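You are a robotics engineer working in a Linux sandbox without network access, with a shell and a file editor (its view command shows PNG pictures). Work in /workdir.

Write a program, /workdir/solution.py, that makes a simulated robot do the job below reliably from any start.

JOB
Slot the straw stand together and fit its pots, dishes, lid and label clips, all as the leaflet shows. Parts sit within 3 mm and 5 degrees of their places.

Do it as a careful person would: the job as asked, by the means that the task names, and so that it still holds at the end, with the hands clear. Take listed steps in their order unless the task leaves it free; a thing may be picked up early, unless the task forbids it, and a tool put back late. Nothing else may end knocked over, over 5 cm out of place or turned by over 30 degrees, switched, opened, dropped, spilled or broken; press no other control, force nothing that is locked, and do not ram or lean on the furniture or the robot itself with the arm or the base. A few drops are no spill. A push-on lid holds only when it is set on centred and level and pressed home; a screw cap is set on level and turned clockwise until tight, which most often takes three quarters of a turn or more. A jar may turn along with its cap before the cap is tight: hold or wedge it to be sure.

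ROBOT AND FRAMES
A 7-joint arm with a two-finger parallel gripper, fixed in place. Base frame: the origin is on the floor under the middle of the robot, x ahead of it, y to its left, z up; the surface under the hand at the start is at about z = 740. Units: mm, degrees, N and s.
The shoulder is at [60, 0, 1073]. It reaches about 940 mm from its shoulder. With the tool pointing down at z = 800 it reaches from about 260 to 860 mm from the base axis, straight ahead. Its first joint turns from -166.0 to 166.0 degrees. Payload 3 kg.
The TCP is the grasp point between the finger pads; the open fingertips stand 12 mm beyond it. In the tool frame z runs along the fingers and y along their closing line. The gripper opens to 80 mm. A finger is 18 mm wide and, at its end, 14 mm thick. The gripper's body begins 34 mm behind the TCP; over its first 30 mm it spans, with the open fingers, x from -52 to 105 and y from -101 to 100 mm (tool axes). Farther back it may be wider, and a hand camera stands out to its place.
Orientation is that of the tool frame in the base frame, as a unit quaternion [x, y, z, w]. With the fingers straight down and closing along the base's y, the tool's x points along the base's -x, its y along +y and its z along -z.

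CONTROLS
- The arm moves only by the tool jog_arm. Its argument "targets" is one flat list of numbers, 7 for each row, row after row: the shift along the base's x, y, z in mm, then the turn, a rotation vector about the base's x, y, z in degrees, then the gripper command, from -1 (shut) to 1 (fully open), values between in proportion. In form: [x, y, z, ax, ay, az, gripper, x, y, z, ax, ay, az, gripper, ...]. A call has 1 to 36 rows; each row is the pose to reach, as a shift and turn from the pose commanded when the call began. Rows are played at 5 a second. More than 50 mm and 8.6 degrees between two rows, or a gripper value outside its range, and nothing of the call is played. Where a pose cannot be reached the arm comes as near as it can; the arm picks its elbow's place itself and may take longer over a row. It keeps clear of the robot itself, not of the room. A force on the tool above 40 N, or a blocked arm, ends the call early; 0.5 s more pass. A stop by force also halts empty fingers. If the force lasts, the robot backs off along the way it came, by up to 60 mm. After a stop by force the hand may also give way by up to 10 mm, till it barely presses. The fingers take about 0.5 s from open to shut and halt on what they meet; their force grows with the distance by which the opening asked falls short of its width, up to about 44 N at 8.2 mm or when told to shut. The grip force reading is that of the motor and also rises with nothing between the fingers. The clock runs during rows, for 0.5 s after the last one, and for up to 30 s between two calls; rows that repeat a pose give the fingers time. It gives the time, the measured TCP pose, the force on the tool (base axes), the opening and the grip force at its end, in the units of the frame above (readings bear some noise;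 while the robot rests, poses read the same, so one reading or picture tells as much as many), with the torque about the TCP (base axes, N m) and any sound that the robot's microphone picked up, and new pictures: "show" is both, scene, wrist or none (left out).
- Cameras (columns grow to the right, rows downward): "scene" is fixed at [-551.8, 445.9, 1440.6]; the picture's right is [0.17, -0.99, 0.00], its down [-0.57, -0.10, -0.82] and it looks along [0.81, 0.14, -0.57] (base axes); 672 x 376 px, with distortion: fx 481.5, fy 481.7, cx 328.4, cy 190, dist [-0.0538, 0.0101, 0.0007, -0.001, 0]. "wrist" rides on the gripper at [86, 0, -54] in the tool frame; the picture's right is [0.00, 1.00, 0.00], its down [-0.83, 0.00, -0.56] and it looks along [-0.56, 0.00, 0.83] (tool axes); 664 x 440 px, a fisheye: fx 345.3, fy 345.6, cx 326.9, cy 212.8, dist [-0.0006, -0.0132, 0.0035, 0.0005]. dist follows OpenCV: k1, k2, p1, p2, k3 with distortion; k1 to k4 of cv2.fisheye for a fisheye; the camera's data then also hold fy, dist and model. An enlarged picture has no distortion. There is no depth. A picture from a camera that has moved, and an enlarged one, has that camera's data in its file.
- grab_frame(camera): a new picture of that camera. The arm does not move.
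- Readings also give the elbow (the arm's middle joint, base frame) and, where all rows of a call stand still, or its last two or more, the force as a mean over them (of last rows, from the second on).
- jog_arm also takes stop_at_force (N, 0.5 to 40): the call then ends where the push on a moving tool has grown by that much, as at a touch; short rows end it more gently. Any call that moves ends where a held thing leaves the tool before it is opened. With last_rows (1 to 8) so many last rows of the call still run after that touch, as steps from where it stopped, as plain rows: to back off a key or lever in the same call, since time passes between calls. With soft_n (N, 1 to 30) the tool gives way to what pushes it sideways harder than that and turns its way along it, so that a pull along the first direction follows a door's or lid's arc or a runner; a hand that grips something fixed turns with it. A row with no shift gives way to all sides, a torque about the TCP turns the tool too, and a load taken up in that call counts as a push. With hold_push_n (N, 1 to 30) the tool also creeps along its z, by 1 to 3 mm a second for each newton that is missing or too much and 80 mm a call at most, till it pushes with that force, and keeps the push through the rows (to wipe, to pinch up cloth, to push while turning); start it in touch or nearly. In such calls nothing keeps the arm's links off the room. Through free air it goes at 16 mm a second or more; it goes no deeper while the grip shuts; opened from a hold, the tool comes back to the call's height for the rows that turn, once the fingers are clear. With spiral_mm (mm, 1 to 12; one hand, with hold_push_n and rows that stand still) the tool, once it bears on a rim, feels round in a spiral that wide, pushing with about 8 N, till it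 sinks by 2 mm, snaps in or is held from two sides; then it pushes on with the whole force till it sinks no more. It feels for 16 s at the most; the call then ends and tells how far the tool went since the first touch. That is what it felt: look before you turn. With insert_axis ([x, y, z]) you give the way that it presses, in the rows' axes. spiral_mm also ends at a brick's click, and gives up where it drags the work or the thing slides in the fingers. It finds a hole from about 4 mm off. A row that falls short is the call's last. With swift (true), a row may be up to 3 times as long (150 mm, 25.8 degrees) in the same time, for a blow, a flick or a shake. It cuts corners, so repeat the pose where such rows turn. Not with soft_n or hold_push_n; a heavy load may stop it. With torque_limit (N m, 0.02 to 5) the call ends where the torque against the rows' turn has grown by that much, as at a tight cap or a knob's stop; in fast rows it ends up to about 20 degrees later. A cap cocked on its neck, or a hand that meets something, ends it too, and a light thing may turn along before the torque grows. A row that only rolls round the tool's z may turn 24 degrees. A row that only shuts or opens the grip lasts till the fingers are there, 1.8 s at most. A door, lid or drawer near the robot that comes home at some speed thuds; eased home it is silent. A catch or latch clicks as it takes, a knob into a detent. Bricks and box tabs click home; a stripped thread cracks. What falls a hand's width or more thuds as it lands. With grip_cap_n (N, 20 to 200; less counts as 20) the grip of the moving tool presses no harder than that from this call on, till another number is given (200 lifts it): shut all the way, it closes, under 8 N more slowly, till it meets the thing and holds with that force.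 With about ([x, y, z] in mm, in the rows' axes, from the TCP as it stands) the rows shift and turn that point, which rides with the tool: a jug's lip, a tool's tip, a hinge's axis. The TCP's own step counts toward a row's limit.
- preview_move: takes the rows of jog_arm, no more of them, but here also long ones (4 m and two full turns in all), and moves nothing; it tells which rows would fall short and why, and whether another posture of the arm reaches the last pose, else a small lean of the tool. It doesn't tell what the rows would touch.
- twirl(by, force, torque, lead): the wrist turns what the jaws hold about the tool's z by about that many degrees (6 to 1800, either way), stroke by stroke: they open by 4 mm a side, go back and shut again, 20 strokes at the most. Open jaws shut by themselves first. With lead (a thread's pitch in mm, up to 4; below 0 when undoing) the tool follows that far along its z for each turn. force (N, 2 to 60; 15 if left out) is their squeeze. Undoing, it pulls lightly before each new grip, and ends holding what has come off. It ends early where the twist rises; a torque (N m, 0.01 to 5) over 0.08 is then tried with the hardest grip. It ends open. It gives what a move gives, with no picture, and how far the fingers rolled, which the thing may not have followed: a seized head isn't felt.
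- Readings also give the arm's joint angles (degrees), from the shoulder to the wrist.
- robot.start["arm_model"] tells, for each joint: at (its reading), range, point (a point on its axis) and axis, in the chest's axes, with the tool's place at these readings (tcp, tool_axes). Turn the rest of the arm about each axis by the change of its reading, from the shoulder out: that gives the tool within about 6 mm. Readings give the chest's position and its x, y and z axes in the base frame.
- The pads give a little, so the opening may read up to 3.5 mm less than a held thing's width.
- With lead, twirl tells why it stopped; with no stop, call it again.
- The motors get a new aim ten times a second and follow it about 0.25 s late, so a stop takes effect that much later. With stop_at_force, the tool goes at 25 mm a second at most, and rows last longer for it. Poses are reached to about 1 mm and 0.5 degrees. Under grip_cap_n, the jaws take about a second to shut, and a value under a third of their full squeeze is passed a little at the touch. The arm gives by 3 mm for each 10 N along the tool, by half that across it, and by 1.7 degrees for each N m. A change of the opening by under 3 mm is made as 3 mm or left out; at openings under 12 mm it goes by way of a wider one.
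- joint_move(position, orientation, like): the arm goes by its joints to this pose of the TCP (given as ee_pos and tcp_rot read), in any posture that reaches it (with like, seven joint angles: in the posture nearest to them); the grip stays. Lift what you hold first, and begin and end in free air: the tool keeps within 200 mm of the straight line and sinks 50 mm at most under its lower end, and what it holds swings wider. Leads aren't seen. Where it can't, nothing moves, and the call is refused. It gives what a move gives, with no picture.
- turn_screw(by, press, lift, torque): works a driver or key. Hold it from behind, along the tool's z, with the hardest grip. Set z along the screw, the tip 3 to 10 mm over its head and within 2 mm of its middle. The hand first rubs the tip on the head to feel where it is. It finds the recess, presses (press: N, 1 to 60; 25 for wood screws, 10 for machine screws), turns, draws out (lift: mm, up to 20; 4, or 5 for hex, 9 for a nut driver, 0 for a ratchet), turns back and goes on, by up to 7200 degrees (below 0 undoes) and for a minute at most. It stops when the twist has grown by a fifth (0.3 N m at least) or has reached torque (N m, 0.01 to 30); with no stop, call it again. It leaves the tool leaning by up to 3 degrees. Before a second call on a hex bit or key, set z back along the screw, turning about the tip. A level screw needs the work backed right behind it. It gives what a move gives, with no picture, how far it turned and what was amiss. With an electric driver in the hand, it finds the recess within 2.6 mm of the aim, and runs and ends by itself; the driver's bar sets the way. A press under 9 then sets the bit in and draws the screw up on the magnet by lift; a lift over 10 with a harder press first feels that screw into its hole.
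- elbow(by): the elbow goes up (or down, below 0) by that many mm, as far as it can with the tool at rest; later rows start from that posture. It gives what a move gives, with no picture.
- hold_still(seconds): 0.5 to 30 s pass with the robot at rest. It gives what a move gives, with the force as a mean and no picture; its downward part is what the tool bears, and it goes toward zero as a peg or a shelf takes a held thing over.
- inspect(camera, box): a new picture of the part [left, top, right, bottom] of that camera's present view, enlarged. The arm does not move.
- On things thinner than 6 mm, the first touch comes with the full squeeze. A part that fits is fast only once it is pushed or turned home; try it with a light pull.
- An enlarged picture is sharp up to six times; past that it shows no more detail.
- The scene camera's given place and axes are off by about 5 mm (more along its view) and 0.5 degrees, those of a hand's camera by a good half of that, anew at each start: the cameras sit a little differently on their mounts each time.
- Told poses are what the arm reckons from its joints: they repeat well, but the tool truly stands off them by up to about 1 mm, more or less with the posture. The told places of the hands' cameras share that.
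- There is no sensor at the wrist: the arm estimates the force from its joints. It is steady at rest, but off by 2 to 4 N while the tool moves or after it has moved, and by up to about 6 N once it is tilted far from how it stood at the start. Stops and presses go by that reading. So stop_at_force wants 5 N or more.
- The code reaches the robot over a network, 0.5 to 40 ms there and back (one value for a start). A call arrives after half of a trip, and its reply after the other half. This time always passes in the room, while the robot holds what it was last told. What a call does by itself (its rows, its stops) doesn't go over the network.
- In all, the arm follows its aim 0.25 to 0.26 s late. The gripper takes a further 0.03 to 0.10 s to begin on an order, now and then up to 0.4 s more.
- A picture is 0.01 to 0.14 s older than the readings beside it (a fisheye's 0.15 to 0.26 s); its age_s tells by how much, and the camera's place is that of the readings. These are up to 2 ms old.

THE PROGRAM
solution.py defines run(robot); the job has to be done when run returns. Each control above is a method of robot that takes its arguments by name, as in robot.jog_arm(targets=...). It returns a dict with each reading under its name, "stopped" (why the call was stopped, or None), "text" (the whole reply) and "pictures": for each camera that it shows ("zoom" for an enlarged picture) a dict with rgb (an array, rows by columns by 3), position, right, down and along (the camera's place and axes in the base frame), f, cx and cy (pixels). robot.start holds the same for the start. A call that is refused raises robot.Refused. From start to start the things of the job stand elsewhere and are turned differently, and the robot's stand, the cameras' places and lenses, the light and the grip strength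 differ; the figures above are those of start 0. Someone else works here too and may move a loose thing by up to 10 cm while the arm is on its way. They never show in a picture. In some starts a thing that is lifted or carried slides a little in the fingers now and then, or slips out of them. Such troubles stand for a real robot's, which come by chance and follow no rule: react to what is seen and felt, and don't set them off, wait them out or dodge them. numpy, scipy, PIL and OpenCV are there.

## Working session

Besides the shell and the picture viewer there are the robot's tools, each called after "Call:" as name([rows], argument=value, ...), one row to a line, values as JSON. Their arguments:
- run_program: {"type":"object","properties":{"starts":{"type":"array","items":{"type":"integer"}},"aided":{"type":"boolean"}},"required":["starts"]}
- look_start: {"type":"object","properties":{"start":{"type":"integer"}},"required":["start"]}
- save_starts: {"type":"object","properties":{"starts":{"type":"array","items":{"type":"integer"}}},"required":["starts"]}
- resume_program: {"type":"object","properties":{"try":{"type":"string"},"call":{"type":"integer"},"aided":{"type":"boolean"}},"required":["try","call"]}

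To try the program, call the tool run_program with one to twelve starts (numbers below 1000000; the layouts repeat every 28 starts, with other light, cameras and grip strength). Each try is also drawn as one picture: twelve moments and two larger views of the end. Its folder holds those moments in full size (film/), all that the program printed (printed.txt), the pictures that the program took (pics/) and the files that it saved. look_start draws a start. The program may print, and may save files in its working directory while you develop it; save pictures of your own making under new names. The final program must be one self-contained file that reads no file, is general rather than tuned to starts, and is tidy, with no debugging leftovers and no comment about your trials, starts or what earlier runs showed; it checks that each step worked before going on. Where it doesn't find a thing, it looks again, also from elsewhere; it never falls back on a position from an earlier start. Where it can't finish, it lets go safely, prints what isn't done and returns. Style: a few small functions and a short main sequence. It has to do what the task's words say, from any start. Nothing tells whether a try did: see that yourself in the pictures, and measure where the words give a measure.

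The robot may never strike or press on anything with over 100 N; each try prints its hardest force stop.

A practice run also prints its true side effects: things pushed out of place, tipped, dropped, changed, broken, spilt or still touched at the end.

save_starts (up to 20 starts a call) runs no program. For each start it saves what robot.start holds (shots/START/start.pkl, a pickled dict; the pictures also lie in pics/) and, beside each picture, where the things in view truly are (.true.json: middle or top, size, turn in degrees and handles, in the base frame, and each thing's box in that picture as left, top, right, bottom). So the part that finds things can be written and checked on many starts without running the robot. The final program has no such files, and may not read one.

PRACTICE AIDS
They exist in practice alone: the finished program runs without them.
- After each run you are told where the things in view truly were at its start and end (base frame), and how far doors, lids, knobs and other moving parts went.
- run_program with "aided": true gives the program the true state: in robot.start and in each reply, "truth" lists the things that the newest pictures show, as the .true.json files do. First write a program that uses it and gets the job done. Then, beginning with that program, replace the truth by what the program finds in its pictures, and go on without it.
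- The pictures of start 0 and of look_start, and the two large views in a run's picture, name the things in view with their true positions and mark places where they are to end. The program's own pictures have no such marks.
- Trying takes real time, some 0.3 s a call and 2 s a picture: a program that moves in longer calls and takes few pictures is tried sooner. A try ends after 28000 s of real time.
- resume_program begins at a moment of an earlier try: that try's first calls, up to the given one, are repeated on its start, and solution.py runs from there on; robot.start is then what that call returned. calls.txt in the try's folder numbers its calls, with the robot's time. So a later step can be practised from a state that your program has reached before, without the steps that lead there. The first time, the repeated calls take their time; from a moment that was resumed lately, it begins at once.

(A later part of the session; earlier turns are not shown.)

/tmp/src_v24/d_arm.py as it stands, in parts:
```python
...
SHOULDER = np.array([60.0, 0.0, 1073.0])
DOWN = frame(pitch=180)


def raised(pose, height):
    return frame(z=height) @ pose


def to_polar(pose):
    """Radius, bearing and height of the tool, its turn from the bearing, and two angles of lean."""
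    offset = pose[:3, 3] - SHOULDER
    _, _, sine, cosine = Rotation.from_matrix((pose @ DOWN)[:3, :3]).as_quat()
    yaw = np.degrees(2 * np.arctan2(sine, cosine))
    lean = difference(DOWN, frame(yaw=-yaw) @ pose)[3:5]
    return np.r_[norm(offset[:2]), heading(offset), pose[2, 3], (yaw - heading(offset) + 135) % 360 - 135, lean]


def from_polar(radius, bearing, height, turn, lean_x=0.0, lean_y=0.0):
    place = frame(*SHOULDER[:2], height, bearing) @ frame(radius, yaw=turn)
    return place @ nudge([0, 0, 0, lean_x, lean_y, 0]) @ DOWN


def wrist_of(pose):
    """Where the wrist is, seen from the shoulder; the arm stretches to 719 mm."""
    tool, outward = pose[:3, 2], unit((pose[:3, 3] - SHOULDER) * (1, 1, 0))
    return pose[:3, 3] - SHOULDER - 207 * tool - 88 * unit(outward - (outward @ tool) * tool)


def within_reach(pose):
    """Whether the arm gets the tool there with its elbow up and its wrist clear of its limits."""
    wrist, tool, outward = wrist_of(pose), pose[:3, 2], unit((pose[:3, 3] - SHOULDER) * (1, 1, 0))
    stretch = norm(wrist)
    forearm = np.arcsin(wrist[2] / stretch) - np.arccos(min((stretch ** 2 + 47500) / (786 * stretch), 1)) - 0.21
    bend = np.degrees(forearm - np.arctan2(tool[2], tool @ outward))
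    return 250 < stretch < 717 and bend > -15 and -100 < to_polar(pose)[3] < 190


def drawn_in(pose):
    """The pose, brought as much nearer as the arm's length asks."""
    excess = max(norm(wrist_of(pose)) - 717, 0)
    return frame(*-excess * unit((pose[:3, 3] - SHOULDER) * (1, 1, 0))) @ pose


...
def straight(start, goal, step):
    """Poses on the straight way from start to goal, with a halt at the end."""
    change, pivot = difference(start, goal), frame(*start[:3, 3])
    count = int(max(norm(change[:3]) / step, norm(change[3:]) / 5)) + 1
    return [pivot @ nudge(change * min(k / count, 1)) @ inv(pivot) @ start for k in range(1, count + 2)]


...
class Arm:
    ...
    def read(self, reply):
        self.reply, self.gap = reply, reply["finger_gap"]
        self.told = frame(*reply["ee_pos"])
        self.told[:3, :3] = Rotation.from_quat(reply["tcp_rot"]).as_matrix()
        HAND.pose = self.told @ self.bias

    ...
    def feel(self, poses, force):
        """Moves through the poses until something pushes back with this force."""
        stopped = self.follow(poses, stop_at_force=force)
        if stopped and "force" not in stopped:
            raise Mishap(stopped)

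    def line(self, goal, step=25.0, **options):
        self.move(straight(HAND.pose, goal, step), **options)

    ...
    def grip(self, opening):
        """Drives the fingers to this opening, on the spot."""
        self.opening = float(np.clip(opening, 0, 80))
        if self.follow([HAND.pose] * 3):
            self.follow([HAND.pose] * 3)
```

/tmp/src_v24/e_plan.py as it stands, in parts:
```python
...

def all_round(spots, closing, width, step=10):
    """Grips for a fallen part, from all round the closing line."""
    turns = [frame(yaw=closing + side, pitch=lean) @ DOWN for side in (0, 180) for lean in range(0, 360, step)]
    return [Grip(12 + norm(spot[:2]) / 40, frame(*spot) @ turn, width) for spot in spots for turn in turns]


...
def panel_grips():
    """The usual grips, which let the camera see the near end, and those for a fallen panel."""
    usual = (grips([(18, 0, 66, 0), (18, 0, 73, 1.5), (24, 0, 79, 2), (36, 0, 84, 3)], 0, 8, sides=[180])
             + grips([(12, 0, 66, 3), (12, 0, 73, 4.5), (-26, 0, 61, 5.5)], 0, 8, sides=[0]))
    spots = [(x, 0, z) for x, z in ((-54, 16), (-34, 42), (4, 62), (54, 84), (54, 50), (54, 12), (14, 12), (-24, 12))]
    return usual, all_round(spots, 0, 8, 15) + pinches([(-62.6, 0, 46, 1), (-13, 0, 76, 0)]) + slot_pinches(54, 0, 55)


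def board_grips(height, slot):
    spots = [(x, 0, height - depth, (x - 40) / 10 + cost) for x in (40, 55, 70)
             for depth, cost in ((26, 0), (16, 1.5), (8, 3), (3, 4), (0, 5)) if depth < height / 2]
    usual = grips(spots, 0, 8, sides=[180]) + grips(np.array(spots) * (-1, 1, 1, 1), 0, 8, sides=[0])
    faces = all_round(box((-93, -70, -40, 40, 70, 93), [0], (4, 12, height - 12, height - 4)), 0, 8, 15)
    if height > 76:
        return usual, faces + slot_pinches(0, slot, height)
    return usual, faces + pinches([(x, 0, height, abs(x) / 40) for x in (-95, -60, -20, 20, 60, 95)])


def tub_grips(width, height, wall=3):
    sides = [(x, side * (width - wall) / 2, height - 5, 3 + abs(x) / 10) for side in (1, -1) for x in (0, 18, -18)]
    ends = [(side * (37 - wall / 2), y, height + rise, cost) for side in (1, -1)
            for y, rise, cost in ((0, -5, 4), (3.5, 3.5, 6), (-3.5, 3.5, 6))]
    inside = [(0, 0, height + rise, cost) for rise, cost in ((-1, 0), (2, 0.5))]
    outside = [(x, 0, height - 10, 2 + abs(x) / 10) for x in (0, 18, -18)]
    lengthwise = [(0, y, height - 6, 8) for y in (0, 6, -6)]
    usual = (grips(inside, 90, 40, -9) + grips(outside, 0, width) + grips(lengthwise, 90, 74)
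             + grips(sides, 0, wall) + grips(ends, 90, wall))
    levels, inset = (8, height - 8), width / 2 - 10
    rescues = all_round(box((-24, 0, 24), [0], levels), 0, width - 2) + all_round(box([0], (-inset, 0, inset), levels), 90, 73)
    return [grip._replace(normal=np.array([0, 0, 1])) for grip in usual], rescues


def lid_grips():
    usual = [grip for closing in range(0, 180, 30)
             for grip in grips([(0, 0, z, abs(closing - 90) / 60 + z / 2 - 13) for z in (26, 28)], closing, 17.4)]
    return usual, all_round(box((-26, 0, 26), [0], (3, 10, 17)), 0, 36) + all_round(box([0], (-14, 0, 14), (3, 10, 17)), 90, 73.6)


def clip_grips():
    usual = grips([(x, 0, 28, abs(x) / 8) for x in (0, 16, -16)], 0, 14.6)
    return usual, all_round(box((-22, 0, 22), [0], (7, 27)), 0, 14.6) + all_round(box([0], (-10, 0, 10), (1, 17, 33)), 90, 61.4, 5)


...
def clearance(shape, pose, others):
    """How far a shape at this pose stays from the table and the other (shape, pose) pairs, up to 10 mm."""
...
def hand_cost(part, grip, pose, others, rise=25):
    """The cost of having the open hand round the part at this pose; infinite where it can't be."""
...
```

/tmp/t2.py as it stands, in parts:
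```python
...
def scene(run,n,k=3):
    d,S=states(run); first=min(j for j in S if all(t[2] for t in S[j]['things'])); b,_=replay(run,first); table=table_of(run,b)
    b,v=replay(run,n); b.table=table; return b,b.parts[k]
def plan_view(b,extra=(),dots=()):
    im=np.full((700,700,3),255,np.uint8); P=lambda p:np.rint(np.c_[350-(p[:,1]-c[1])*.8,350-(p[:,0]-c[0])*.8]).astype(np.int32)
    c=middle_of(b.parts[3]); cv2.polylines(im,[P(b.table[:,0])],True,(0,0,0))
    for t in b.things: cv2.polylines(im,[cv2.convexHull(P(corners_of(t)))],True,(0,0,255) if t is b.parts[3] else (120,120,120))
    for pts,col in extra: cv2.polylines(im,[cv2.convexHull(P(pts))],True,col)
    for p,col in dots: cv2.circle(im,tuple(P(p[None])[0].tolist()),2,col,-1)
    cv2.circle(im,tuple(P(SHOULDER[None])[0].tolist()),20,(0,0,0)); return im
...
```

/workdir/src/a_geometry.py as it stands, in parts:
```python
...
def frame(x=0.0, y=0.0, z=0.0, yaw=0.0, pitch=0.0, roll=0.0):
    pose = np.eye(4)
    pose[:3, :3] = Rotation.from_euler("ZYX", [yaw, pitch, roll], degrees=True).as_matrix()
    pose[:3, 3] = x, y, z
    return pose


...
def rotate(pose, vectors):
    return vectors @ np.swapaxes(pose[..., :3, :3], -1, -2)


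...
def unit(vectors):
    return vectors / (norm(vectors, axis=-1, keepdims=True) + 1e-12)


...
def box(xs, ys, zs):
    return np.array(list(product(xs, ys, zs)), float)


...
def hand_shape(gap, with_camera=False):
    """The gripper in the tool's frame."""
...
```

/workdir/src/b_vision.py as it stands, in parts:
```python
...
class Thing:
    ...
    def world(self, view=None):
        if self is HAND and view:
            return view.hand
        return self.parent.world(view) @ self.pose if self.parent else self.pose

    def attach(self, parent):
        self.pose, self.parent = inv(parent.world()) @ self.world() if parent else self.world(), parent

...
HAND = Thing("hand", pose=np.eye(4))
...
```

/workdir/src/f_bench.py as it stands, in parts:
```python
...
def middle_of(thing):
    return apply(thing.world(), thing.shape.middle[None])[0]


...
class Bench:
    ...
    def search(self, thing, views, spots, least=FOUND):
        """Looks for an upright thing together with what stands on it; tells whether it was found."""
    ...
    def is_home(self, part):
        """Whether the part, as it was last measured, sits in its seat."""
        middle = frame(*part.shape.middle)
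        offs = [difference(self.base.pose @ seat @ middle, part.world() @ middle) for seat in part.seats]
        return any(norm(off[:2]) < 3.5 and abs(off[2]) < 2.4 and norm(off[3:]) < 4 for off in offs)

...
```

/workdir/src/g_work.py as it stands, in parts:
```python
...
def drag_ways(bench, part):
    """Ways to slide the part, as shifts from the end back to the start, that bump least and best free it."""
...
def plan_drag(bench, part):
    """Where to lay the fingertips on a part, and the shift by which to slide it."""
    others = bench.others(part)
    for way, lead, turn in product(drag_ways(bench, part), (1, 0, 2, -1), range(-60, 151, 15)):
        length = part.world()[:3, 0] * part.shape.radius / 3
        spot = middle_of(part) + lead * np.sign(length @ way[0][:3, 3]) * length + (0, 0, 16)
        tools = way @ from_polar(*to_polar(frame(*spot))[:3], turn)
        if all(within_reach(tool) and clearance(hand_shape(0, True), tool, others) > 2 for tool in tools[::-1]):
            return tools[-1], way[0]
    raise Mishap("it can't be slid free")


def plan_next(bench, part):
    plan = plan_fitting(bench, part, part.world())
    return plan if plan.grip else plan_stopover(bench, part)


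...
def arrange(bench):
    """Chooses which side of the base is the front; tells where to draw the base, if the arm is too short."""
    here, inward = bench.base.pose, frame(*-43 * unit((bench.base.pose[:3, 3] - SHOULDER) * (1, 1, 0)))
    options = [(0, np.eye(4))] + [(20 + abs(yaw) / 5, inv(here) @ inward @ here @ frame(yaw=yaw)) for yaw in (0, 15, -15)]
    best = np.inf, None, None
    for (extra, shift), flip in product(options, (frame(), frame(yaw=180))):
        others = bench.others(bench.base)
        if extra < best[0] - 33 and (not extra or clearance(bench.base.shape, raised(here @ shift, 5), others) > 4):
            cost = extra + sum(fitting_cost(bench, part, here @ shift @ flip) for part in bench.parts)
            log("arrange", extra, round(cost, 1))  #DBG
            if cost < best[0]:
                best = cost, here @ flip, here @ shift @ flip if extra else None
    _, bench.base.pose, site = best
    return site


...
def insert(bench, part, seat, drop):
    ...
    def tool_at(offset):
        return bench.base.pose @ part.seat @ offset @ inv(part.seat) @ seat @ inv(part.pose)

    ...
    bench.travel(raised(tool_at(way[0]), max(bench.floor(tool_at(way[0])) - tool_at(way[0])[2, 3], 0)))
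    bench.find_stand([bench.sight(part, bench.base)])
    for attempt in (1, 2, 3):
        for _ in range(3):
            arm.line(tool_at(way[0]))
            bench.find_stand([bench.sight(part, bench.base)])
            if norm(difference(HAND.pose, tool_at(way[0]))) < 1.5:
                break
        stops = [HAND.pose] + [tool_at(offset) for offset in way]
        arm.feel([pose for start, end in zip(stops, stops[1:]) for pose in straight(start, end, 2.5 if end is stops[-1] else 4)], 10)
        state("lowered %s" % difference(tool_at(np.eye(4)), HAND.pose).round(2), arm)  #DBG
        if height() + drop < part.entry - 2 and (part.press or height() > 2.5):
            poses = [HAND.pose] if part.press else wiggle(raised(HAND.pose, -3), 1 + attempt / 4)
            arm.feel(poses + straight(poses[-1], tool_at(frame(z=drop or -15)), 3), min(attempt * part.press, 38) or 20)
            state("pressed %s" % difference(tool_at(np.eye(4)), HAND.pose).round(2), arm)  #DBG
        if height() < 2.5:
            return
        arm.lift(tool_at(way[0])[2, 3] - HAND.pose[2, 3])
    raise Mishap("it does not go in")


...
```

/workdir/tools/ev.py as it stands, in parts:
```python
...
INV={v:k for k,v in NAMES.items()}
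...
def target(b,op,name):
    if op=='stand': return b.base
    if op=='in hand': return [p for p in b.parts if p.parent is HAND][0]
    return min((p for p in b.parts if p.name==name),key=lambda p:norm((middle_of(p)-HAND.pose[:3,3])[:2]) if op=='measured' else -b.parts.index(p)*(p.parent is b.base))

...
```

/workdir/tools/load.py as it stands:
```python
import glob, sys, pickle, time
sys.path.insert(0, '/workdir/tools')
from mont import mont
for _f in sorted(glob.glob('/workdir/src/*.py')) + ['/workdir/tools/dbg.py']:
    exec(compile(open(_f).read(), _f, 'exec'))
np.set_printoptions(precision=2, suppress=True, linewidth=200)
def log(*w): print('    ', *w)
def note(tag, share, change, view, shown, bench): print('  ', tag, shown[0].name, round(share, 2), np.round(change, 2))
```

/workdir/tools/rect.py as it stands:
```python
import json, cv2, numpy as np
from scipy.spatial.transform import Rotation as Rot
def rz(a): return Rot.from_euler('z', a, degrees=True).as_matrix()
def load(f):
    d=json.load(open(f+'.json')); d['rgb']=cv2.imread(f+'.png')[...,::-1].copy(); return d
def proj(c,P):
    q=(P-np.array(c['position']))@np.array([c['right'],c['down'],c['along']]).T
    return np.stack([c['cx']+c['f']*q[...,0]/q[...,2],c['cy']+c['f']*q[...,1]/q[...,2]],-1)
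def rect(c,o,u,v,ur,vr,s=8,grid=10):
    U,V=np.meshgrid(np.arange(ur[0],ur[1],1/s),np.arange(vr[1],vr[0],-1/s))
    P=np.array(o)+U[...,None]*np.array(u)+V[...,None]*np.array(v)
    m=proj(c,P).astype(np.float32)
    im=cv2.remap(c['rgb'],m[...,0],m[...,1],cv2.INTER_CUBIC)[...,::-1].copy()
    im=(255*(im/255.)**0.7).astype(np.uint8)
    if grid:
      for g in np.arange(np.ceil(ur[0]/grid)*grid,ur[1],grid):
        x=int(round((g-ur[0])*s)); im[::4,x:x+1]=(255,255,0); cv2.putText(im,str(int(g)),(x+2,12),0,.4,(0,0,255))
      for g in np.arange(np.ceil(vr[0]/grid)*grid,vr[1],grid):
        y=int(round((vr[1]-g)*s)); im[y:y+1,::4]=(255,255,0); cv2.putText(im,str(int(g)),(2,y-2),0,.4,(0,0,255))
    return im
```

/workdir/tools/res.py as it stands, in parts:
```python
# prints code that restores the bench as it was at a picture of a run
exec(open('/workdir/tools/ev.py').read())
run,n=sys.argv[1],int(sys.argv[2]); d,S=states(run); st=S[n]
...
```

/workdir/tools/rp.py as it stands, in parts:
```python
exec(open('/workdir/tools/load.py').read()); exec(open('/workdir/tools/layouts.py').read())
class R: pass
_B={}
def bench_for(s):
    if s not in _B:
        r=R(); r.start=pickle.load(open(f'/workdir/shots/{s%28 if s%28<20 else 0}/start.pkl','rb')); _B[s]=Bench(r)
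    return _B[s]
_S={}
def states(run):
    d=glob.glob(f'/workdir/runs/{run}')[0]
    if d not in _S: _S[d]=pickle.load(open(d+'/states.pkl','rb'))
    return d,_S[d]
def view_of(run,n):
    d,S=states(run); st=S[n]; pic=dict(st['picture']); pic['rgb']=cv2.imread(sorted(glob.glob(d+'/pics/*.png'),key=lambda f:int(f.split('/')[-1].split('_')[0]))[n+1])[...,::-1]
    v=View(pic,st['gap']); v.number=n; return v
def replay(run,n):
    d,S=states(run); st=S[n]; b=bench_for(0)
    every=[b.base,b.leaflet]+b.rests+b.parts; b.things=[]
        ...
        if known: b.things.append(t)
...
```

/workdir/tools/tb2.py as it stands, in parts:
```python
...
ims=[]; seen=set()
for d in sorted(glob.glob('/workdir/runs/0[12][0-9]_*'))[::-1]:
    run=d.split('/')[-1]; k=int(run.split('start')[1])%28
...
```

```bash
cd /workdir; python3 - <<'E'
import re,glob,numpy as np
np.set_printoptions(precision=1,suppress=True,linewidth=200)
from collections import defaultdict
D=defaultdict(list)
for f in sorted(glob.glob('runs/025_*/printed.txt')):
    low=None; prs=None
    for l in open(f):
        m=re.match(r' +\d+ checked ([a-z ]+) (\d\.\d+) \[(.*?)\]',l)
        if m: D[m[1].replace('green ','').replace('yellow ','')].append([float(x) for x in m[3].split()])
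for k,v in D.items():
    v=np.array(v); print(k,len(v),'mean',v.mean(0),'sd',v.std(0),'max',abs(v).max(0))
E
for s in 84 87 92; do echo -- $s; sed -n '/== dish fit/,$p' runs/025_start$s/printed.txt | grep -v "refresh\|measured\|gripped\|^ *$" | sed 's/ j \[.*//' | tr -s ' ' | cut -c1-110 | awk '/== (lid|green clip|yellow clip)/{p=1} /== dish/{p=0} p||/checked dish/'; done
```

```text
panel 30 mean [-0.  -0.  -0.3 -0.1 -0.  -0. ] sd [0.2 0.3 0.3 0.2 0.2 0.2] max [0.4 0.6 0.7 0.5 0.4 0.5]
tall board 10 mean [-0.   0.2 -0.6  0.2  0.   0. ] sd [0.4 0.3 0.4 0.3 0.1 0.1] max [0.7 0.9 1.  1.  0.2 0.3]
medium board 10 mean [-0.   0.1 -0.1  0.2  0.  -0. ] sd [0.3 0.2 0.6 0.3 0.2 0.1] max [0.4 0.4 1.4 1.1 0.2 0.1]
low board 10 mean [-0.1  0.1 -0.2  0.6 -0.1  0. ] sd [0.3 0.4 0.4 1.2 0.3 0.1] max [0.6 0.9 0.7 3.6 0.6 0.2]
pot 20 mean [ 0.1 -0.4  0.4 -0.4  0.  -0. ] sd [0.4 0.5 0.3 0.2 0.2 0.2] max [1.  1.4 0.8 0.7 0.5 0.7]
dish 20 mean [-0.1 -0.4 -0.3 -0.2  0.1  0. ] sd [0.7 0.5 0.4 0.3 0.3 0.2] max [1.3 1.3 1.3 0.6 1.2 0.4]
lid 11 mean [ 0.4  0.6 -0.1 -0.5 -0.   0.2] sd [0.8 1.1 1.1 1.  0.8 0.2] max [1.9 1.9 2.7 2.1 1.4 0.5]
clip 19 mean [ 0.2 -0.3  0.1 -0.1 -0.  -0.1] sd [1.  0.4 0.3 0.8 0.2 0.2] max [1.5 1.1 0.6 2.2 0.4 0.3]
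-- 84
 57 checked dish 0.92 [-0.62 -0.6 -0.41 -0.38 0.09 -0.19] t=499
 62 checked dish 0.97 [-1.32 -0.93 -0.49 -0.25 -0.07 -0.02] t=546
 == lid fit 3.6 17 [ 0. 0. 28.] 0 [375. 50. 768. 152. -0. 10.] [735. 55. 824. 60. 0. 10.]
 65 in hand lid 0.87 [-0.05 0.35 0.13 -0.24 -0.07 -0.04] t=572
 65 stand base 0.93 [ 0.04 0.21 -0.6 -0.05] t=572
 66 in hand lid 0.98 [ 0.01 0. 0.02 -0.09 0.21 0.01] t=575
 66 stand base 0.74 [-0.39 0.39 0.11 0.27] t=575
 lowered [ 1.26 0.52 1.47 -0.29 0.03 -0.25] F [-0.9, -1.3, -1.5] gap 16.6
 pressed [ 1.36 2.12 1.17 -0.3 0.04 -0.16] F [-1.8, -1.9, -0.6] gap 16.6
 67 stand base 0.87 [ 0.39 -0.28 0.45 -0.26] t=593
 67 checked lid 0.90 [-0.53 -1.88 0.86 -2.14 1.39 0.54] t=593
 == green clip fit 0.7 15 [ 0. 0. 28.] 0 [646. 97. 768. 48. 0. -0.] [697. 49. 894. 156. -0. 0.]
 70 in hand green clip 1.00 [ 0.5 -0.28 -0.75 -0.12 0.59 -0.15] t=617
 70 stand base 0.81 [-0.15 -0.24 -0.54 -0.06] t=617
 71 in hand green clip 1.00 [ 0.51 -0.04 -0.19 -0.01 0.32 -0.04] t=620
 71 stand base 0.82 [ 0.02 0.01 0.22 -0.02] t=620
 lowered [-0.15 0.66 1.15 0.42 -0.77 0.27] F [-1.3, -1.0, -0.4] gap 14.9
 pressed [ 0.75 0.86 0.85 0.28 -0.68 0.27] F [0.8, -0.2, -0.8] gap 14.9
 72 stand base 0.90 [0.25 0.2 0.13 0.08] t=638
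 72 checked green clip 1.00 [ 0.31 -0.19 -0.24 -0.41 0.24 0.12] t=638
 == yellow clip fit 0.0 15 [ 0. 0. 28.] 0 [680. 92. 768. -38. 0. 0.] [621. 52. 894. 153. -0. 0.]
 75 in hand yellow clip 1.00 [ 0.4 0.26 -0.91 -0.06 0.35 -0.11] t=660
 75 stand base 0.91 [ 0.05 -0.05 -0.12 -0.02] t=660
 76 in hand yellow clip 1.00 [ 0.5 0.02 -0.25 -0.05 0.16 -0.13] t=663
 76 stand base 0.86 [-0.19 0.13 -0.16 0.1 ] t=663
 lowered [ 0.71 0.48 1.26 0.39 -0.33 0.03] F [-1.3, -1.4, 0.3] gap 14.9
 pressed [ 0.91 0.58 1.16 0.16 -0.38 -0.19] F [-1.8, -1.5, 0.4] gap 14.9
 77 stand base 0.87 [ 0.07 -0.16 0.24 -0.14] t=680
 77 checked yellow clip 0.97 [-0.3 -0.02 0.18 -0.14 0.04 -0.12] t=680
The stand is built.
VERDICT listed 13/13 worst 2.9 mm (dish lid [-2.2, -1.9, 0.5]) turn 0 tilt 0
real 1271 s {'jog_arm': 811, 'hold_still': 106, 'grab_frame': 31, 'inspect': 89}
-- 87
 57 checked dish 1.00 [ 0.34 -0.73 -0.37 -0.12 -0.08 0.27] t=466
 62 checked dish 0.99 [ 0.7 -0.13 -0.49 -0.55 0.13 0.26] t=511
 == lid fit 1.5 17 [ 0. 0. 28.] 0 [498. 29. 768. 66. -0. -0.] [639. 37. 824. 104. 0. -0.]
 65 in hand lid 1.00 [ 0.16 -0.26 -0.21 0.16 -0.19 0.05] t=527
 65 stand base 0.81 [ 0.2 0.04 -0.13 -0.03] t=527
 66 in hand lid 0.99 [ 0.07 0.06 -0.13 0.02 -0.09 -0.05] t=530
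 66 stand base 0.83 [ 0.08 0.03 -0.3 -0.01] t=530
 lowered [ 0.93 0.59 1.57 0.18 -0.2 0.4 ] F [0.8, -0.9, 1.4] gap 16.8
 pressed [ 1.23 0.49 0.88 0.04 0.09 -0.11] F [0.8, -0.6, 3.8] gap 16.8
 67 stand base 0.87 [ 0.05 -0.06 0.32 -0.06] t=543
 67 checked lid 0.90 [ 1.19 0.79 -1.21 -2.04 -0.77 0.16] t=543
 == green clip fit 0.0 15 [ 0. 0. 28.] 0 [585. 77. 768. -29. -0. -0.] [624. 45. 894. 7. 0. 0.]
 70 in hand green clip 0.98 [ 0.41 -0.27 -0.67 -0.18 0.33 0.01] t=561
 70 stand base 0.85 [2.71 2.3 0.32 0.96] t=561
 71 in hand green clip 0.98 [ 0.33 0. -0.18 -0.11 0.15 0.08] t=563
 71 stand base 0.86 [ 0.2 -0.22 0.08 0.04] t=563
 lowered [ 0.55 -0. 0.26 -0.23 -0.05 -0.14] F [-1.1, -0.2, 2.1] gap 14.7
 pressed [ 1.05 0.4 0.46 -0.38 0. -0.14] F [-0.9, 0.0, 2.0] gap 14.7
 72 stand base 0.90 [-0.19 0.19 -0.43 -0.11] t=575
 72 checked green clip 0.97 [ 1.45 0.03 -0.12 0.32 -0.16 -0.35] t=575
 == yellow clip fit 1.1 15 [ 0. 0. 28.] 0 [736. 53. 768. 47. 0. 10.] [707. 45. 894. 6. 0. 10.]
 75 in hand yellow clip 0.96 [ 0. -0.03 -0.3 0.01 0.38 0.01] t=593
 75 stand base 0.88 [ 0.08 0.33 0.3 -0.05] t=593
 76 in hand yellow clip 1.00 [ 0.14 0.02 -0.04 -0.03 0.19 -0.05] t=596
 76 stand base 0.89 [ 0.1 -0.16 0.22 0.06] t=596
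 lowered [0.28 0.07 0.86 0.2 0.33 0.1 ] F [0.1, 1.5, 1.5] gap 15.0
 pressed [1.38 0.57 0.96 0.2 0.33 0.1 ] F [-0.4, 1.2, 1.8] gap 15.0
 77 stand base 0.86 [ 0.15 -0.22 -0.55 -0.04] t=609
 77 checked yellow clip 0.97 [ 1.27 -0.1 0.17 0.42 0.09 0.16] t=609
The stand is built.
VERDICT listed 13/13 worst 2.3 mm (green label clip [2.3, 0.0, 0.0]) turn 1 tilt 0
real 1230 s {'jog_arm': 756, 'hold_still': 103, 'grab_frame': 35, 'inspect': 92}
-- 92
 100 checked dish 1.00 [-0.6 -0.68 -0.47 -0.15 -0.06 0.12] t=804
 105 checked dish 1.00 [-1.09 0.36 -1.3 -0.15 1.2 0.33] t=842
 == lid fit 1.5 17 [ 0. 0. 28.] 0 [477. 50. 768. -90. 0. -0.] [690. 43. 824. -67. 0. -0.]
 108 in hand lid 0.97 [ 0.31 0.52 0.12 -0.26 -0.34 0.02] t=858
 108 stand base 0.88 [0.27 0.47 0.1 0.11] t=858
 109 in hand lid 0.98 [-0.14 -0.03 -0.01 0.16 -0.54 -0.19] t=861
 109 stand base 0.89 [ 0.17 0.01 -0.09 -0.15] t=861
 lowered [ 0.56 0.79 1. 0.15 -0.12 0.21] F [-2.1, -0.4, 3.3] gap 16.7
 pressed [ 0.75 0.59 0.5 0.15 -0.12 0.1 ] F [-2.8, 0.1, 2.8] gap 16.7
 110 stand base 0.93 [-0.44 -0.14 0.11 -0.03] t=875
 110 checked lid 0.74 [0.03 0.81 0.84 0.37 0.79 0.23] t=875
 == green clip fit 0.0 15 [ 0. 0. 28.] 0 [626. 65. 768. -34. 0. -0.] [727. 37. 894. 29. -0. 0.]
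 113 in hand green clip 1.00 [ 0.18 0.4 -0.46 0.12 0.24 0.18] t=892
 113 stand base 0.95 [-1.85 1.05 -0.83 -0.08] t=892
 114 in hand green clip 1.00 [ 0.3 -0.03 -0.23 0.16 0.07 -0.01] t=895
 114 stand base 0.96 [ 0.22 0.12 -0.3 -0.11] t=895
 lowered [ 0.39 0.44 0.85 -0.04 0.22 0.03] F [-1.5, -0.6, 4.8] gap 14.9
 pressed [ 0.19 0.24 0.65 0.21 -0.17 -0.49] F [-2.3, 1.9, 1.7] gap 14.9
 115 stand base 0.91 [-0.16 -0.46 0.87 0.06] t=908
 115 checked green clip 0.93 [-1.18 -0.13 -0. -0.23 -0.17 -0.3 ] t=908
 == yellow clip fit 0.0 15 [ 0. 0. 28.] 0 [716. 76. 768. 4. 0. -0.] [655. 33. 894. 32. -0. 0.]
 118 in hand yellow clip 0.98 [ 0.26 0.41 -0.38 0.14 0.23 0.17] t=929
 118 stand base 0.91 [ 0.47 0.1 -0.38 -0.13] t=929
 119 in hand yellow clip 1.00 [ 0.16 -0.01 -0.07 0.08 0.1 -0.03] t=932
 119 stand base 0.92 [-0.51 0.12 0.1 -0. ] t=932
 lowered [ 0.65 0.47 1.19 -0.51 0.04 -0.29] F [-1.2, -0.7, 2.7] gap 14.9
 pressed [ 1.05 0.37 1.18 -0.41 0.1 -0.19] F [-2.2, 0.8, 2.4] gap 14.9
 120 stand base 0.92 [ 0.47 -0.04 -0.14 0.18] t=944
 120 checked yellow clip 0.99 [-1.37 -0.42 0.54 0.29 -0.01 0.04] t=944
The stand is built.
VERDICT listed 13/13 worst 2.6 mm (yellow label clip [-2.5, 0.8, 0.0]) turn 1 tilt 0
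real 1665 s {'jog_arm': 1041, 'hold_still': 151, 'grab_frame': 64, 'inspect': 117}
```

```bash
cd /workdir; cat > /tmp/t5.py <<'E'
exec(open('/workdir/tools/ev.py').read())
from collections import defaultdict
D=defaultdict(list)
for d in sorted(glob.glob('/workdir/runs/'+sys.argv[1])):
    run=d.split('/')[-1]; _,S=states(run); low=prs=None
    for l in open(d+'/printed.txt'):
        vec=lambda: np.array([float(x) for x in re.search(r'\[(.*?)\]',l)[1].split()])
        if l.strip().startswith('== '): low=prs=None
        if l.strip().startswith('lowered'): low=vec()
        if l.strip().startswith('pressed'): prs=vec()
        m=re.match(r' +(\d+) checked ([a-z ]+) (\d\.\d+) ',l)
        if m and low is not None and int(m[1]) in S:
            n=int(m[1]); b,v=replay(run,n); p=target(b,'checked',m[2]); B=b.base.pose; c=middle_of(p)
            r=unit((c-SHOULDER)*(1,1,0)); t=np.cross((0,0,1),r); RT=np.array([r,t])
            T=[x for x in S[n]['truth'] if x['name']==INV[p.name]]; TB=[x for x in S[n]['truth'] if x['name']=='stand base']
            te=np.full(2,np.nan)
            if T and TB:
                x=min(T,key=lambda x:norm(x['centre']-c)); te=RT@((x['centre']-c)-(np.array(TB[0]['centre'])-middle_of(b.base)))
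            D[m[2].replace('green ','').replace('yellow ','')].append([*RT@low[:3],*(RT@prs[:3] if prs is not None else [np.nan]*2),*RT@rotate(B,vec()[:3]),*te,abs(r@B[:3,0]),norm((c-SHOULDER)[:2])]); low=None
print('lowered r,t | pressed r,t | checked r,t | truth r,t')
for k,v in D.items():
    v=np.array(v); print(k,len(v),'\n mean',np.nanmean(v,0)[:8],'\n sd  ',np.nanstd(v,0)[:8])
    if k in sys.argv[2:]: print(v.round(1))
E
python3 /tmp/t5.py '025_*' clip lid 2>/dev/null
```

```text
lowered r,t | pressed r,t | checked r,t | truth r,t
panel 30 
 mean [-1.33  0.11  1.19 -1.64 -0.03  0.03 -0.27 -0.08] 
 sd   [0.9  1.4  0.   0.   0.26 0.2  0.6  0.56]
tall board 10 
 mean [ 0.31  0.12  0.21 -0.46 -0.    0.06  0.16 -0.14] 
 sd   [0.25 0.41 0.22 0.41 0.35 0.36 0.54 0.46]
medium board 10 
 mean [ 0.15 -0.01   nan   nan  0.06  0.08  0.13 -0.13] 
 sd   [0.28 0.34  nan  nan 0.19 0.25 0.43 0.46]
low board 10 
 mean [ 0.18 -0.13  0.56  1.45  0.24 -0.12  0.21 -0.41] 
 sd   [0.28 0.41 0.   0.   0.36 0.15 0.51 0.5 ]
pot 20 
 mean [ 0.62 -0.06   nan   nan  0.4  -0.04  0.75 -0.25] 
 sd   [0.37 0.42  nan  nan 0.58 0.35 0.52 0.53]
dish 20 
 mean [ 0.62 -0.13   nan   nan  0.61  0.05  0.84 -0.19] 
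 sd   [0.36 0.57  nan  nan 0.51 0.49 0.58 0.59]
lid 10 
 mean [0.7  0.15 1.21 0.09 0.47 0.58 0.89 0.11] 
 sd   [0.51 0.4  0.73 0.27 0.91 1.   0.94 1.06]
[[  1.2  -0.7   2.5   0.1   1.4   1.4   2.9   0.1   0.9 735.7]
 [ -0.5   0.   -0.4  -0.1   1.6   0.2   1.7  -0.9   0.  617.8]
 [  1.3   0.2   1.5   0.5  -1.2   1.8   0.    1.6   0.  547.3]
 [  1.1  -0.1   1.3  -0.4   1.    1.1   0.9  -0.5   1.  639.4]
 [  0.3   0.1   1.6  -0.1   0.5  -1.2  -0.2  -1.2   0.8 664.8]
 [  0.7   1.    0.9   0.5  -1.1   0.5  -0.4   0.3   0.1 591.5]
 [  1.    0.2   1.9   0.3   1.3   1.2   1.1   1.1   0.2 566.6]
 [  0.6   0.3   0.7   0.3   0.2  -0.2   1.3   0.    0.2 593.3]
 [  0.9   0.2   1.   -0.1   0.3  -0.8   1.2  -1.3   0.9 691. ]
 [  0.5   0.3   1.2  -0.1   0.7   1.8   0.3   1.8   0.3 705.5]]
clip 19 
 mean [ 0.61 -0.02  1.05 -0.08  0.25 -0.1   0.84 -0.18] 
 sd   [0.23 0.27 0.38 0.32 0.71 0.82 0.68 0.75]
[[  0.4   0.5   1.1   0.   -0.2   0.3   0.4  -0.4   0.9 696.3]
 [  0.8  -0.3   1.   -0.4   0.3  -0.1   1.1  -0.5   0.9 621.1]
 [  0.7  -0.3   1.1  -0.   -0.7  -0.7   0.1  -0.2   0.  703.1]
 [  0.7   0.2   1.3   0.3  -0.3  -0.9   0.2  -0.1   0.1 710. ]
 [  0.6   0.3   1.   -0.3  -0.3   0.7  -0.    1.5   0.  463. ]
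 [  0.4  -0.4   1.   -0.5   1.4   0.2   1.3  -0.7   1.  623.4]
 [  0.2  -0.2   1.4  -0.6   1.3   0.    1.1  -0.3   1.  707.2]
 [  0.8  -0.4   1.2  -0.5   0.9   0.9   0.9  -0.1   0.7 722.5]
 [  0.6  -0.    1.   -0.2  -0.1   0.6   0.7   0.4   0.6 665.3]
 [  1.    0.2   0.8  -0.   -0.3  -0.4   1.   -0.3   0.1 507.2]
 [  0.4   0.3   0.9   0.3   0.9   1.    1.5   0.9   0.2 520.4]
 [  0.9  -0.1   1.8   0.3  -1.   -0.7  -0.2  -0.4   0.2 650.4]
 [  0.9   0.3   1.3   0.5  -0.2  -1.2   0.3  -1.6   0.3 668.6]
 [  0.4   0.2   0.9   0.   -0.1  -1.1   0.6  -0.9   0.2 676.3]
 [  0.8  -0.2   1.8   0.4  -0.2  -1.5   0.1  -1.2   0.3 698.2]
 [  0.6   0.1   0.3   0.1   1.    0.7   2.1   0.1   0.9 727.3]
 [  0.8   0.    1.1  -0.3   0.9   1.1   2.3   0.6   0.8 654.5]
 [  0.5  -0.3   0.6  -0.3   1.3  -1.2   0.9  -1.    0.3 623.9]
 [  0.1  -0.2   0.3  -0.2   0.2   0.3   1.5   0.8   0.2 603.7]]
```

```bash
cd /workdir; cp -r src /tmp/src_v25; python3 - <<'E'
def sub(p,a,b):
    p='/workdir/src/'+p; s=open(p).read(); assert a in s,(p,a); open(p,'w').write(s.replace(a,b))
sub('e_plan.py','''def all_round(spots, closing, width, step=10):
    """Grips for a fallen part, from all round the closing line."""
    turns = [frame(yaw=closing + side, pitch=lean) @ DOWN for side in (0, 180) for lean in range(0, 360, step)]
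''','''def all_round(spots, axis, width, step=10):
    """Grips for a fallen part, from all round the axis along which they close."""
    closing = {"x": frame(yaw=90), "y": frame(), "z": frame(roll=90)}[axis]
    turns = [closing @ frame(yaw=side, pitch=lean) @ DOWN for side in (0, 180) for lean in range(0, 360, step)]
''')
sub('e_plan.py','all_round(spots, 0, 8, 15)','all_round(spots, "y", 8, 15)')
sub('e_plan.py','(4, 12, height - 12, height - 4)), 0, 8, 15)','(4, 12, height - 12, height - 4)), "y", 8, 15)')
sub('e_plan.py','''    rescues = all_round(box((-24, 0, 24), [0], levels), 0, width - 2) + all_round(box([0], (-inset, 0, inset), levels), 90, 73)
''','''    rescues = (all_round(box((-24, 0, 24), [0], levels), "y", width - 2)
               + all_round(box([0], (-inset, 0, inset), levels), "x", 73)
               + all_round(box((-24, 24), (-inset, inset), [height / 2]), "z", height) * (height < 70))
''')
sub('e_plan.py','''    return usual, all_round(box((-26, 0, 26), [0], (3, 10, 17)), 0, 36) + all_round(box([0], (-14, 0, 14), (3, 10, 17)), 90, 73.6)
''','''    return usual, (all_round(box((-26, 0, 26), [0], (3, 10, 17)), "y", 36)
                   + all_round(box([0], (-14, 0, 14), (3, 10, 17)), "x", 73.6))
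''')
sub('e_plan.py','''    return usual, all_round(box((-22, 0, 22), [0], (7, 27)), 0, 14.6) + all_round(box([0], (-10, 0, 10), (1, 17, 33)), 90, 61.4, 5)
''','''    return usual, (all_round(box((-22, 0, 22), [0], (7, 27)), "y", 14.6)
                   + all_round(box([0], (-10, 0, 10), (1, 17, 33)), "x", 61.4, 5)
                   + all_round(box((-18, 0, 18), (-10, 10), [17]), "z", 34))
''')
sub('g_work.py','''    for way, lead, turn in product(drag_ways(bench, part), (1, 0, 2, -1), range(-60, 151, 15)):
        length = part.world()[:3, 0] * part.shape.radius / 3
        spot = middle_of(part) + lead * np.sign(length @ way[0][:3, 3]) * length + (0, 0, 16)
        tools = way @ from_polar(*to_polar(frame(*spot))[:3], turn)
''','''    length = part.world()[:3, 0] * part.shape.radius / 3
    for way, lean, lead, turn in product(drag_ways(bench, part), (0, 25, 45), (1, 0, 2, -1), range(-60, 151, 15)):
        spot = frame(*middle_of(part) + lead * np.sign(length @ way[0][:3, 3]) * length + (0, 0, 4))
        tips = from_polar(*to_polar(spot)[:3], turn, *rotate(frame(yaw=-turn), np.array([0, -lean, 0]))[:2])
        tools = way @ raised(tips, lean / 7) @ frame(z=-12)
''')
sub('g_work.py','''        stops = [HAND.pose] + [tool_at(offset) for offset in way]
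''','''        stops = [HAND.pose] + [tool_at(offset) for offset in way[:-1]] + [nearer(tool_at(way[-1]), SKID)]
''')
sub('g_work.py','''            arm.feel(poses + straight(poses[-1], tool_at(frame(z=drop or -15)), 3), min(attempt * part.press, 38) or 20)
''','''            poses += straight(poses[-1], nearer(tool_at(frame(z=drop or -15)), 2 * SKID), 3)
            arm.feel(poses, min(attempt * part.press, 38) or 20)
''')
sub('d_arm.py','''def drawn_in(pose):
    """The pose, brought as much nearer as the arm's length asks."""
    excess = max(norm(wrist_of(pose)) - 717, 0)
    return frame(*-excess * unit((pose[:3, 3] - SHOULDER) * (1, 1, 0))) @ pose
''','''def drawn_in(pose):
    """The pose, brought as much nearer as the arm's length asks."""
    return nearer(pose, max(norm(wrist_of(pose)) - 717, 0))
''')
sub('d_arm.py','''def to_polar(pose):''','''def outward_of(pose):
    return unit((pose[:3, 3] - SHOULDER) * (1, 1, 0))


def nearer(pose, distance):
    return frame(*-distance * outward_of(pose)) @ pose


def to_polar(pose):''')
sub('d_arm.py','tool, outward = pose[:3, 2], unit((pose[:3, 3] - SHOULDER) * (1, 1, 0))','tool, outward = pose[:3, 2], outward_of(pose)')
sub('d_arm.py','wrist_of(pose), pose[:3, 2], unit((pose[:3, 3] - SHOULDER) * (1, 1, 0))','wrist_of(pose), pose[:3, 2], outward_of(pose)')
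sub('d_arm.py','''DOWN = frame(pitch=180)
''','''DOWN = frame(pitch=180)
SKID = 1.0  # how far the arm gives outward as it bears down on something
''')
sub('g_work.py','''    here, inward = bench.base.pose, frame(*-43 * unit((bench.base.pose[:3, 3] - SHOULDER) * (1, 1, 0)))
    options = [(0, np.eye(4))] + [(20 + abs(yaw) / 5, inv(here) @ inward @ here @ frame(yaw=yaw)) for yaw in (0, 15, -15)]
''','''    here = bench.base.pose
    options = [(0, np.eye(4))] + [(20 + abs(yaw) / 5, inv(here) @ nearer(here, 43) @ frame(yaw=yaw)) for yaw in (0, 15, -15)]
''')
sub('f_bench.py','norm(off[:2]) < 3.5','norm(off[:2]) < 2.8')
E
cat > /tmp/t6.py <<'E'
exec(open('/tmp/t2.py').read())
b,p=scene('025_start86',172,12); b.things=[t for t in b.things if t is not p]+[p]; print(middle_of(p))
t0=time.time(); pl=plan_next(b,p); print(pl.cost,pl.grip.width,pl.grip.pose[:3,3],to_polar(p.world()@pl.grip.pose).round(),to_polar(pl.goal@pl.grip.pose).round(),pl.goal[2,2],time.time()-t0)
tool,shift=plan_drag(b,p); print(to_polar(tool).round(),tool[:3,2],tool[:3,3],shift[:2,3],time.time()-t0)
# where on the table can a lying part be taken at all?
for k in (12,8,10,6,0,5,4,3):
    q=b.parts[k]; keep=(q.pose,q.parent); q.attach(None); row=[]
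    for radius in (760,820,860,900):
        got=''
        for yaw in (0,45,90):
            st=q.stances[-1][0]; q.pose=frame(*SHOULDER[:2],740,5)@frame(radius,yaw=yaw)@st
            g=any(hand_cost(q,g,q.pose,[])<np.inf for g in q.grips+q.rescues)
            if not g:
                try: plan_drag(b,q); g='d'
                except Mishap: g='-'
            got+='G' if g is True else g
        row.append(f'{radius}:{got}')
    q.pose,q.parent=keep; print(q.name,*row)
E
OMP_NUM_THREADS=1 python3 /tmp/t6.py x
```

```text
[160.34 820.53 746.71]Traceback (most recent call last):
  File "/tmp/t6.py", line 3, in <module>
    t0=time.time(); pl=plan_next(b,p); print(pl.cost,pl.grip.width,pl.grip.pose[:3,3],to_polar(p.world()@pl.grip.pose).round(),to_polar(pl.goal@pl.grip.pose).round(),pl.goal[2,2],time.time()-t0)
                       ~~~~~~~~~^^^^^
  File "/workdir/src/g_work.py", line 108, in plan_next
    return plan if plan.grip else plan_stopover(bench, part)
                                  ~~~~~~~~~~~~~^^^^^^^^^^^^^
  File "/workdir/src/g_work.py", line 69, in plan_stopover
    raise Stuck("the hand can't get at it")
Stuck: the hand can't get at it
```

```bash
cd /workdir; cat > /tmp/t7.py <<'E'
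exec(open('/tmp/t2.py').read())
b,p=scene('025_start86',172,12); b.things=[t for t in b.things if t is not p]+[p]; print(middle_of(p), p.pose.round(2))
for name,others in (('alone',[]),('all',b.others(p))):
    ok=[g for g in p.rescues if hand_cost(p,g,p.pose,others)<np.inf]; print(name,len(ok),[(g.width,to_polar(p.pose@g.pose).round().tolist()) for g in ok[:4]])
print(sum(within_reach(p.pose@g.pose) and (p.pose@g.pose)[2,2]<-.3 for g in p.rescues))
for g in p.rescues:
    T=p.pose@g.pose
    if within_reach(T) and T[2,2]<-.3 and g.width==34 and g.pose[0,3]==0 and T[2,3]>750: print(to_polar(T).round(), round(norm(wrist_of(T))), round(clearance(hand_shape(46,True),T,[(p.shape,p.pose)]),1), round(clearance(hand_shape(46,True),T,b.others(p)),1))
try: tool,shift=plan_drag(b,p); print(to_polar(tool).round(),tool[:3,2],tool[:3,3],shift[:2,3])
except Mishap as e: print(e)
b.parts[3]=p; cv2.imwrite('/tmp/m.png',plan_view(b))
E
OMP_NUM_THREADS=1 python3 /tmp/t7.py x
```

```text
[160.34 820.53 746.71] [[  0.17   0.06  -0.98 177.06]
 [  0.98  -0.01   0.17 817.57]
 [  0.    -1.    -0.06 747.66]
 [  0.     0.     0.     1.  ]]
alone 0 []
all 0 []
46
[827.  83. 757.  -2.  -4. -40.] 662 -15.6 -15.6
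[827.  83. 757.  -2.  -3. -30.] 672 -0.3 -0.3
[827.  83. 757.  -3.  -3. -20.] 691 0.2 0.2
[827.  83. 757.  -3.  -3. -10.] 716 1.2 1.2
[827.  83. 757. 177.   3.  10.] 716 1.2 1.2
[827.  83. 757. 177.   3.  20.] 691 0.2 0.2
[827.  83. 757. 178.   3.  30.] 672 -0.3 -0.3
[827.  83. 757. 178.   4.  40.] 662 -0.4 -0.4
[822.  83. 765. -60.  22. -13.] [ 0.05  0.42 -0.91] [159.73 815.49 765.16] [ -40. -240.]
```

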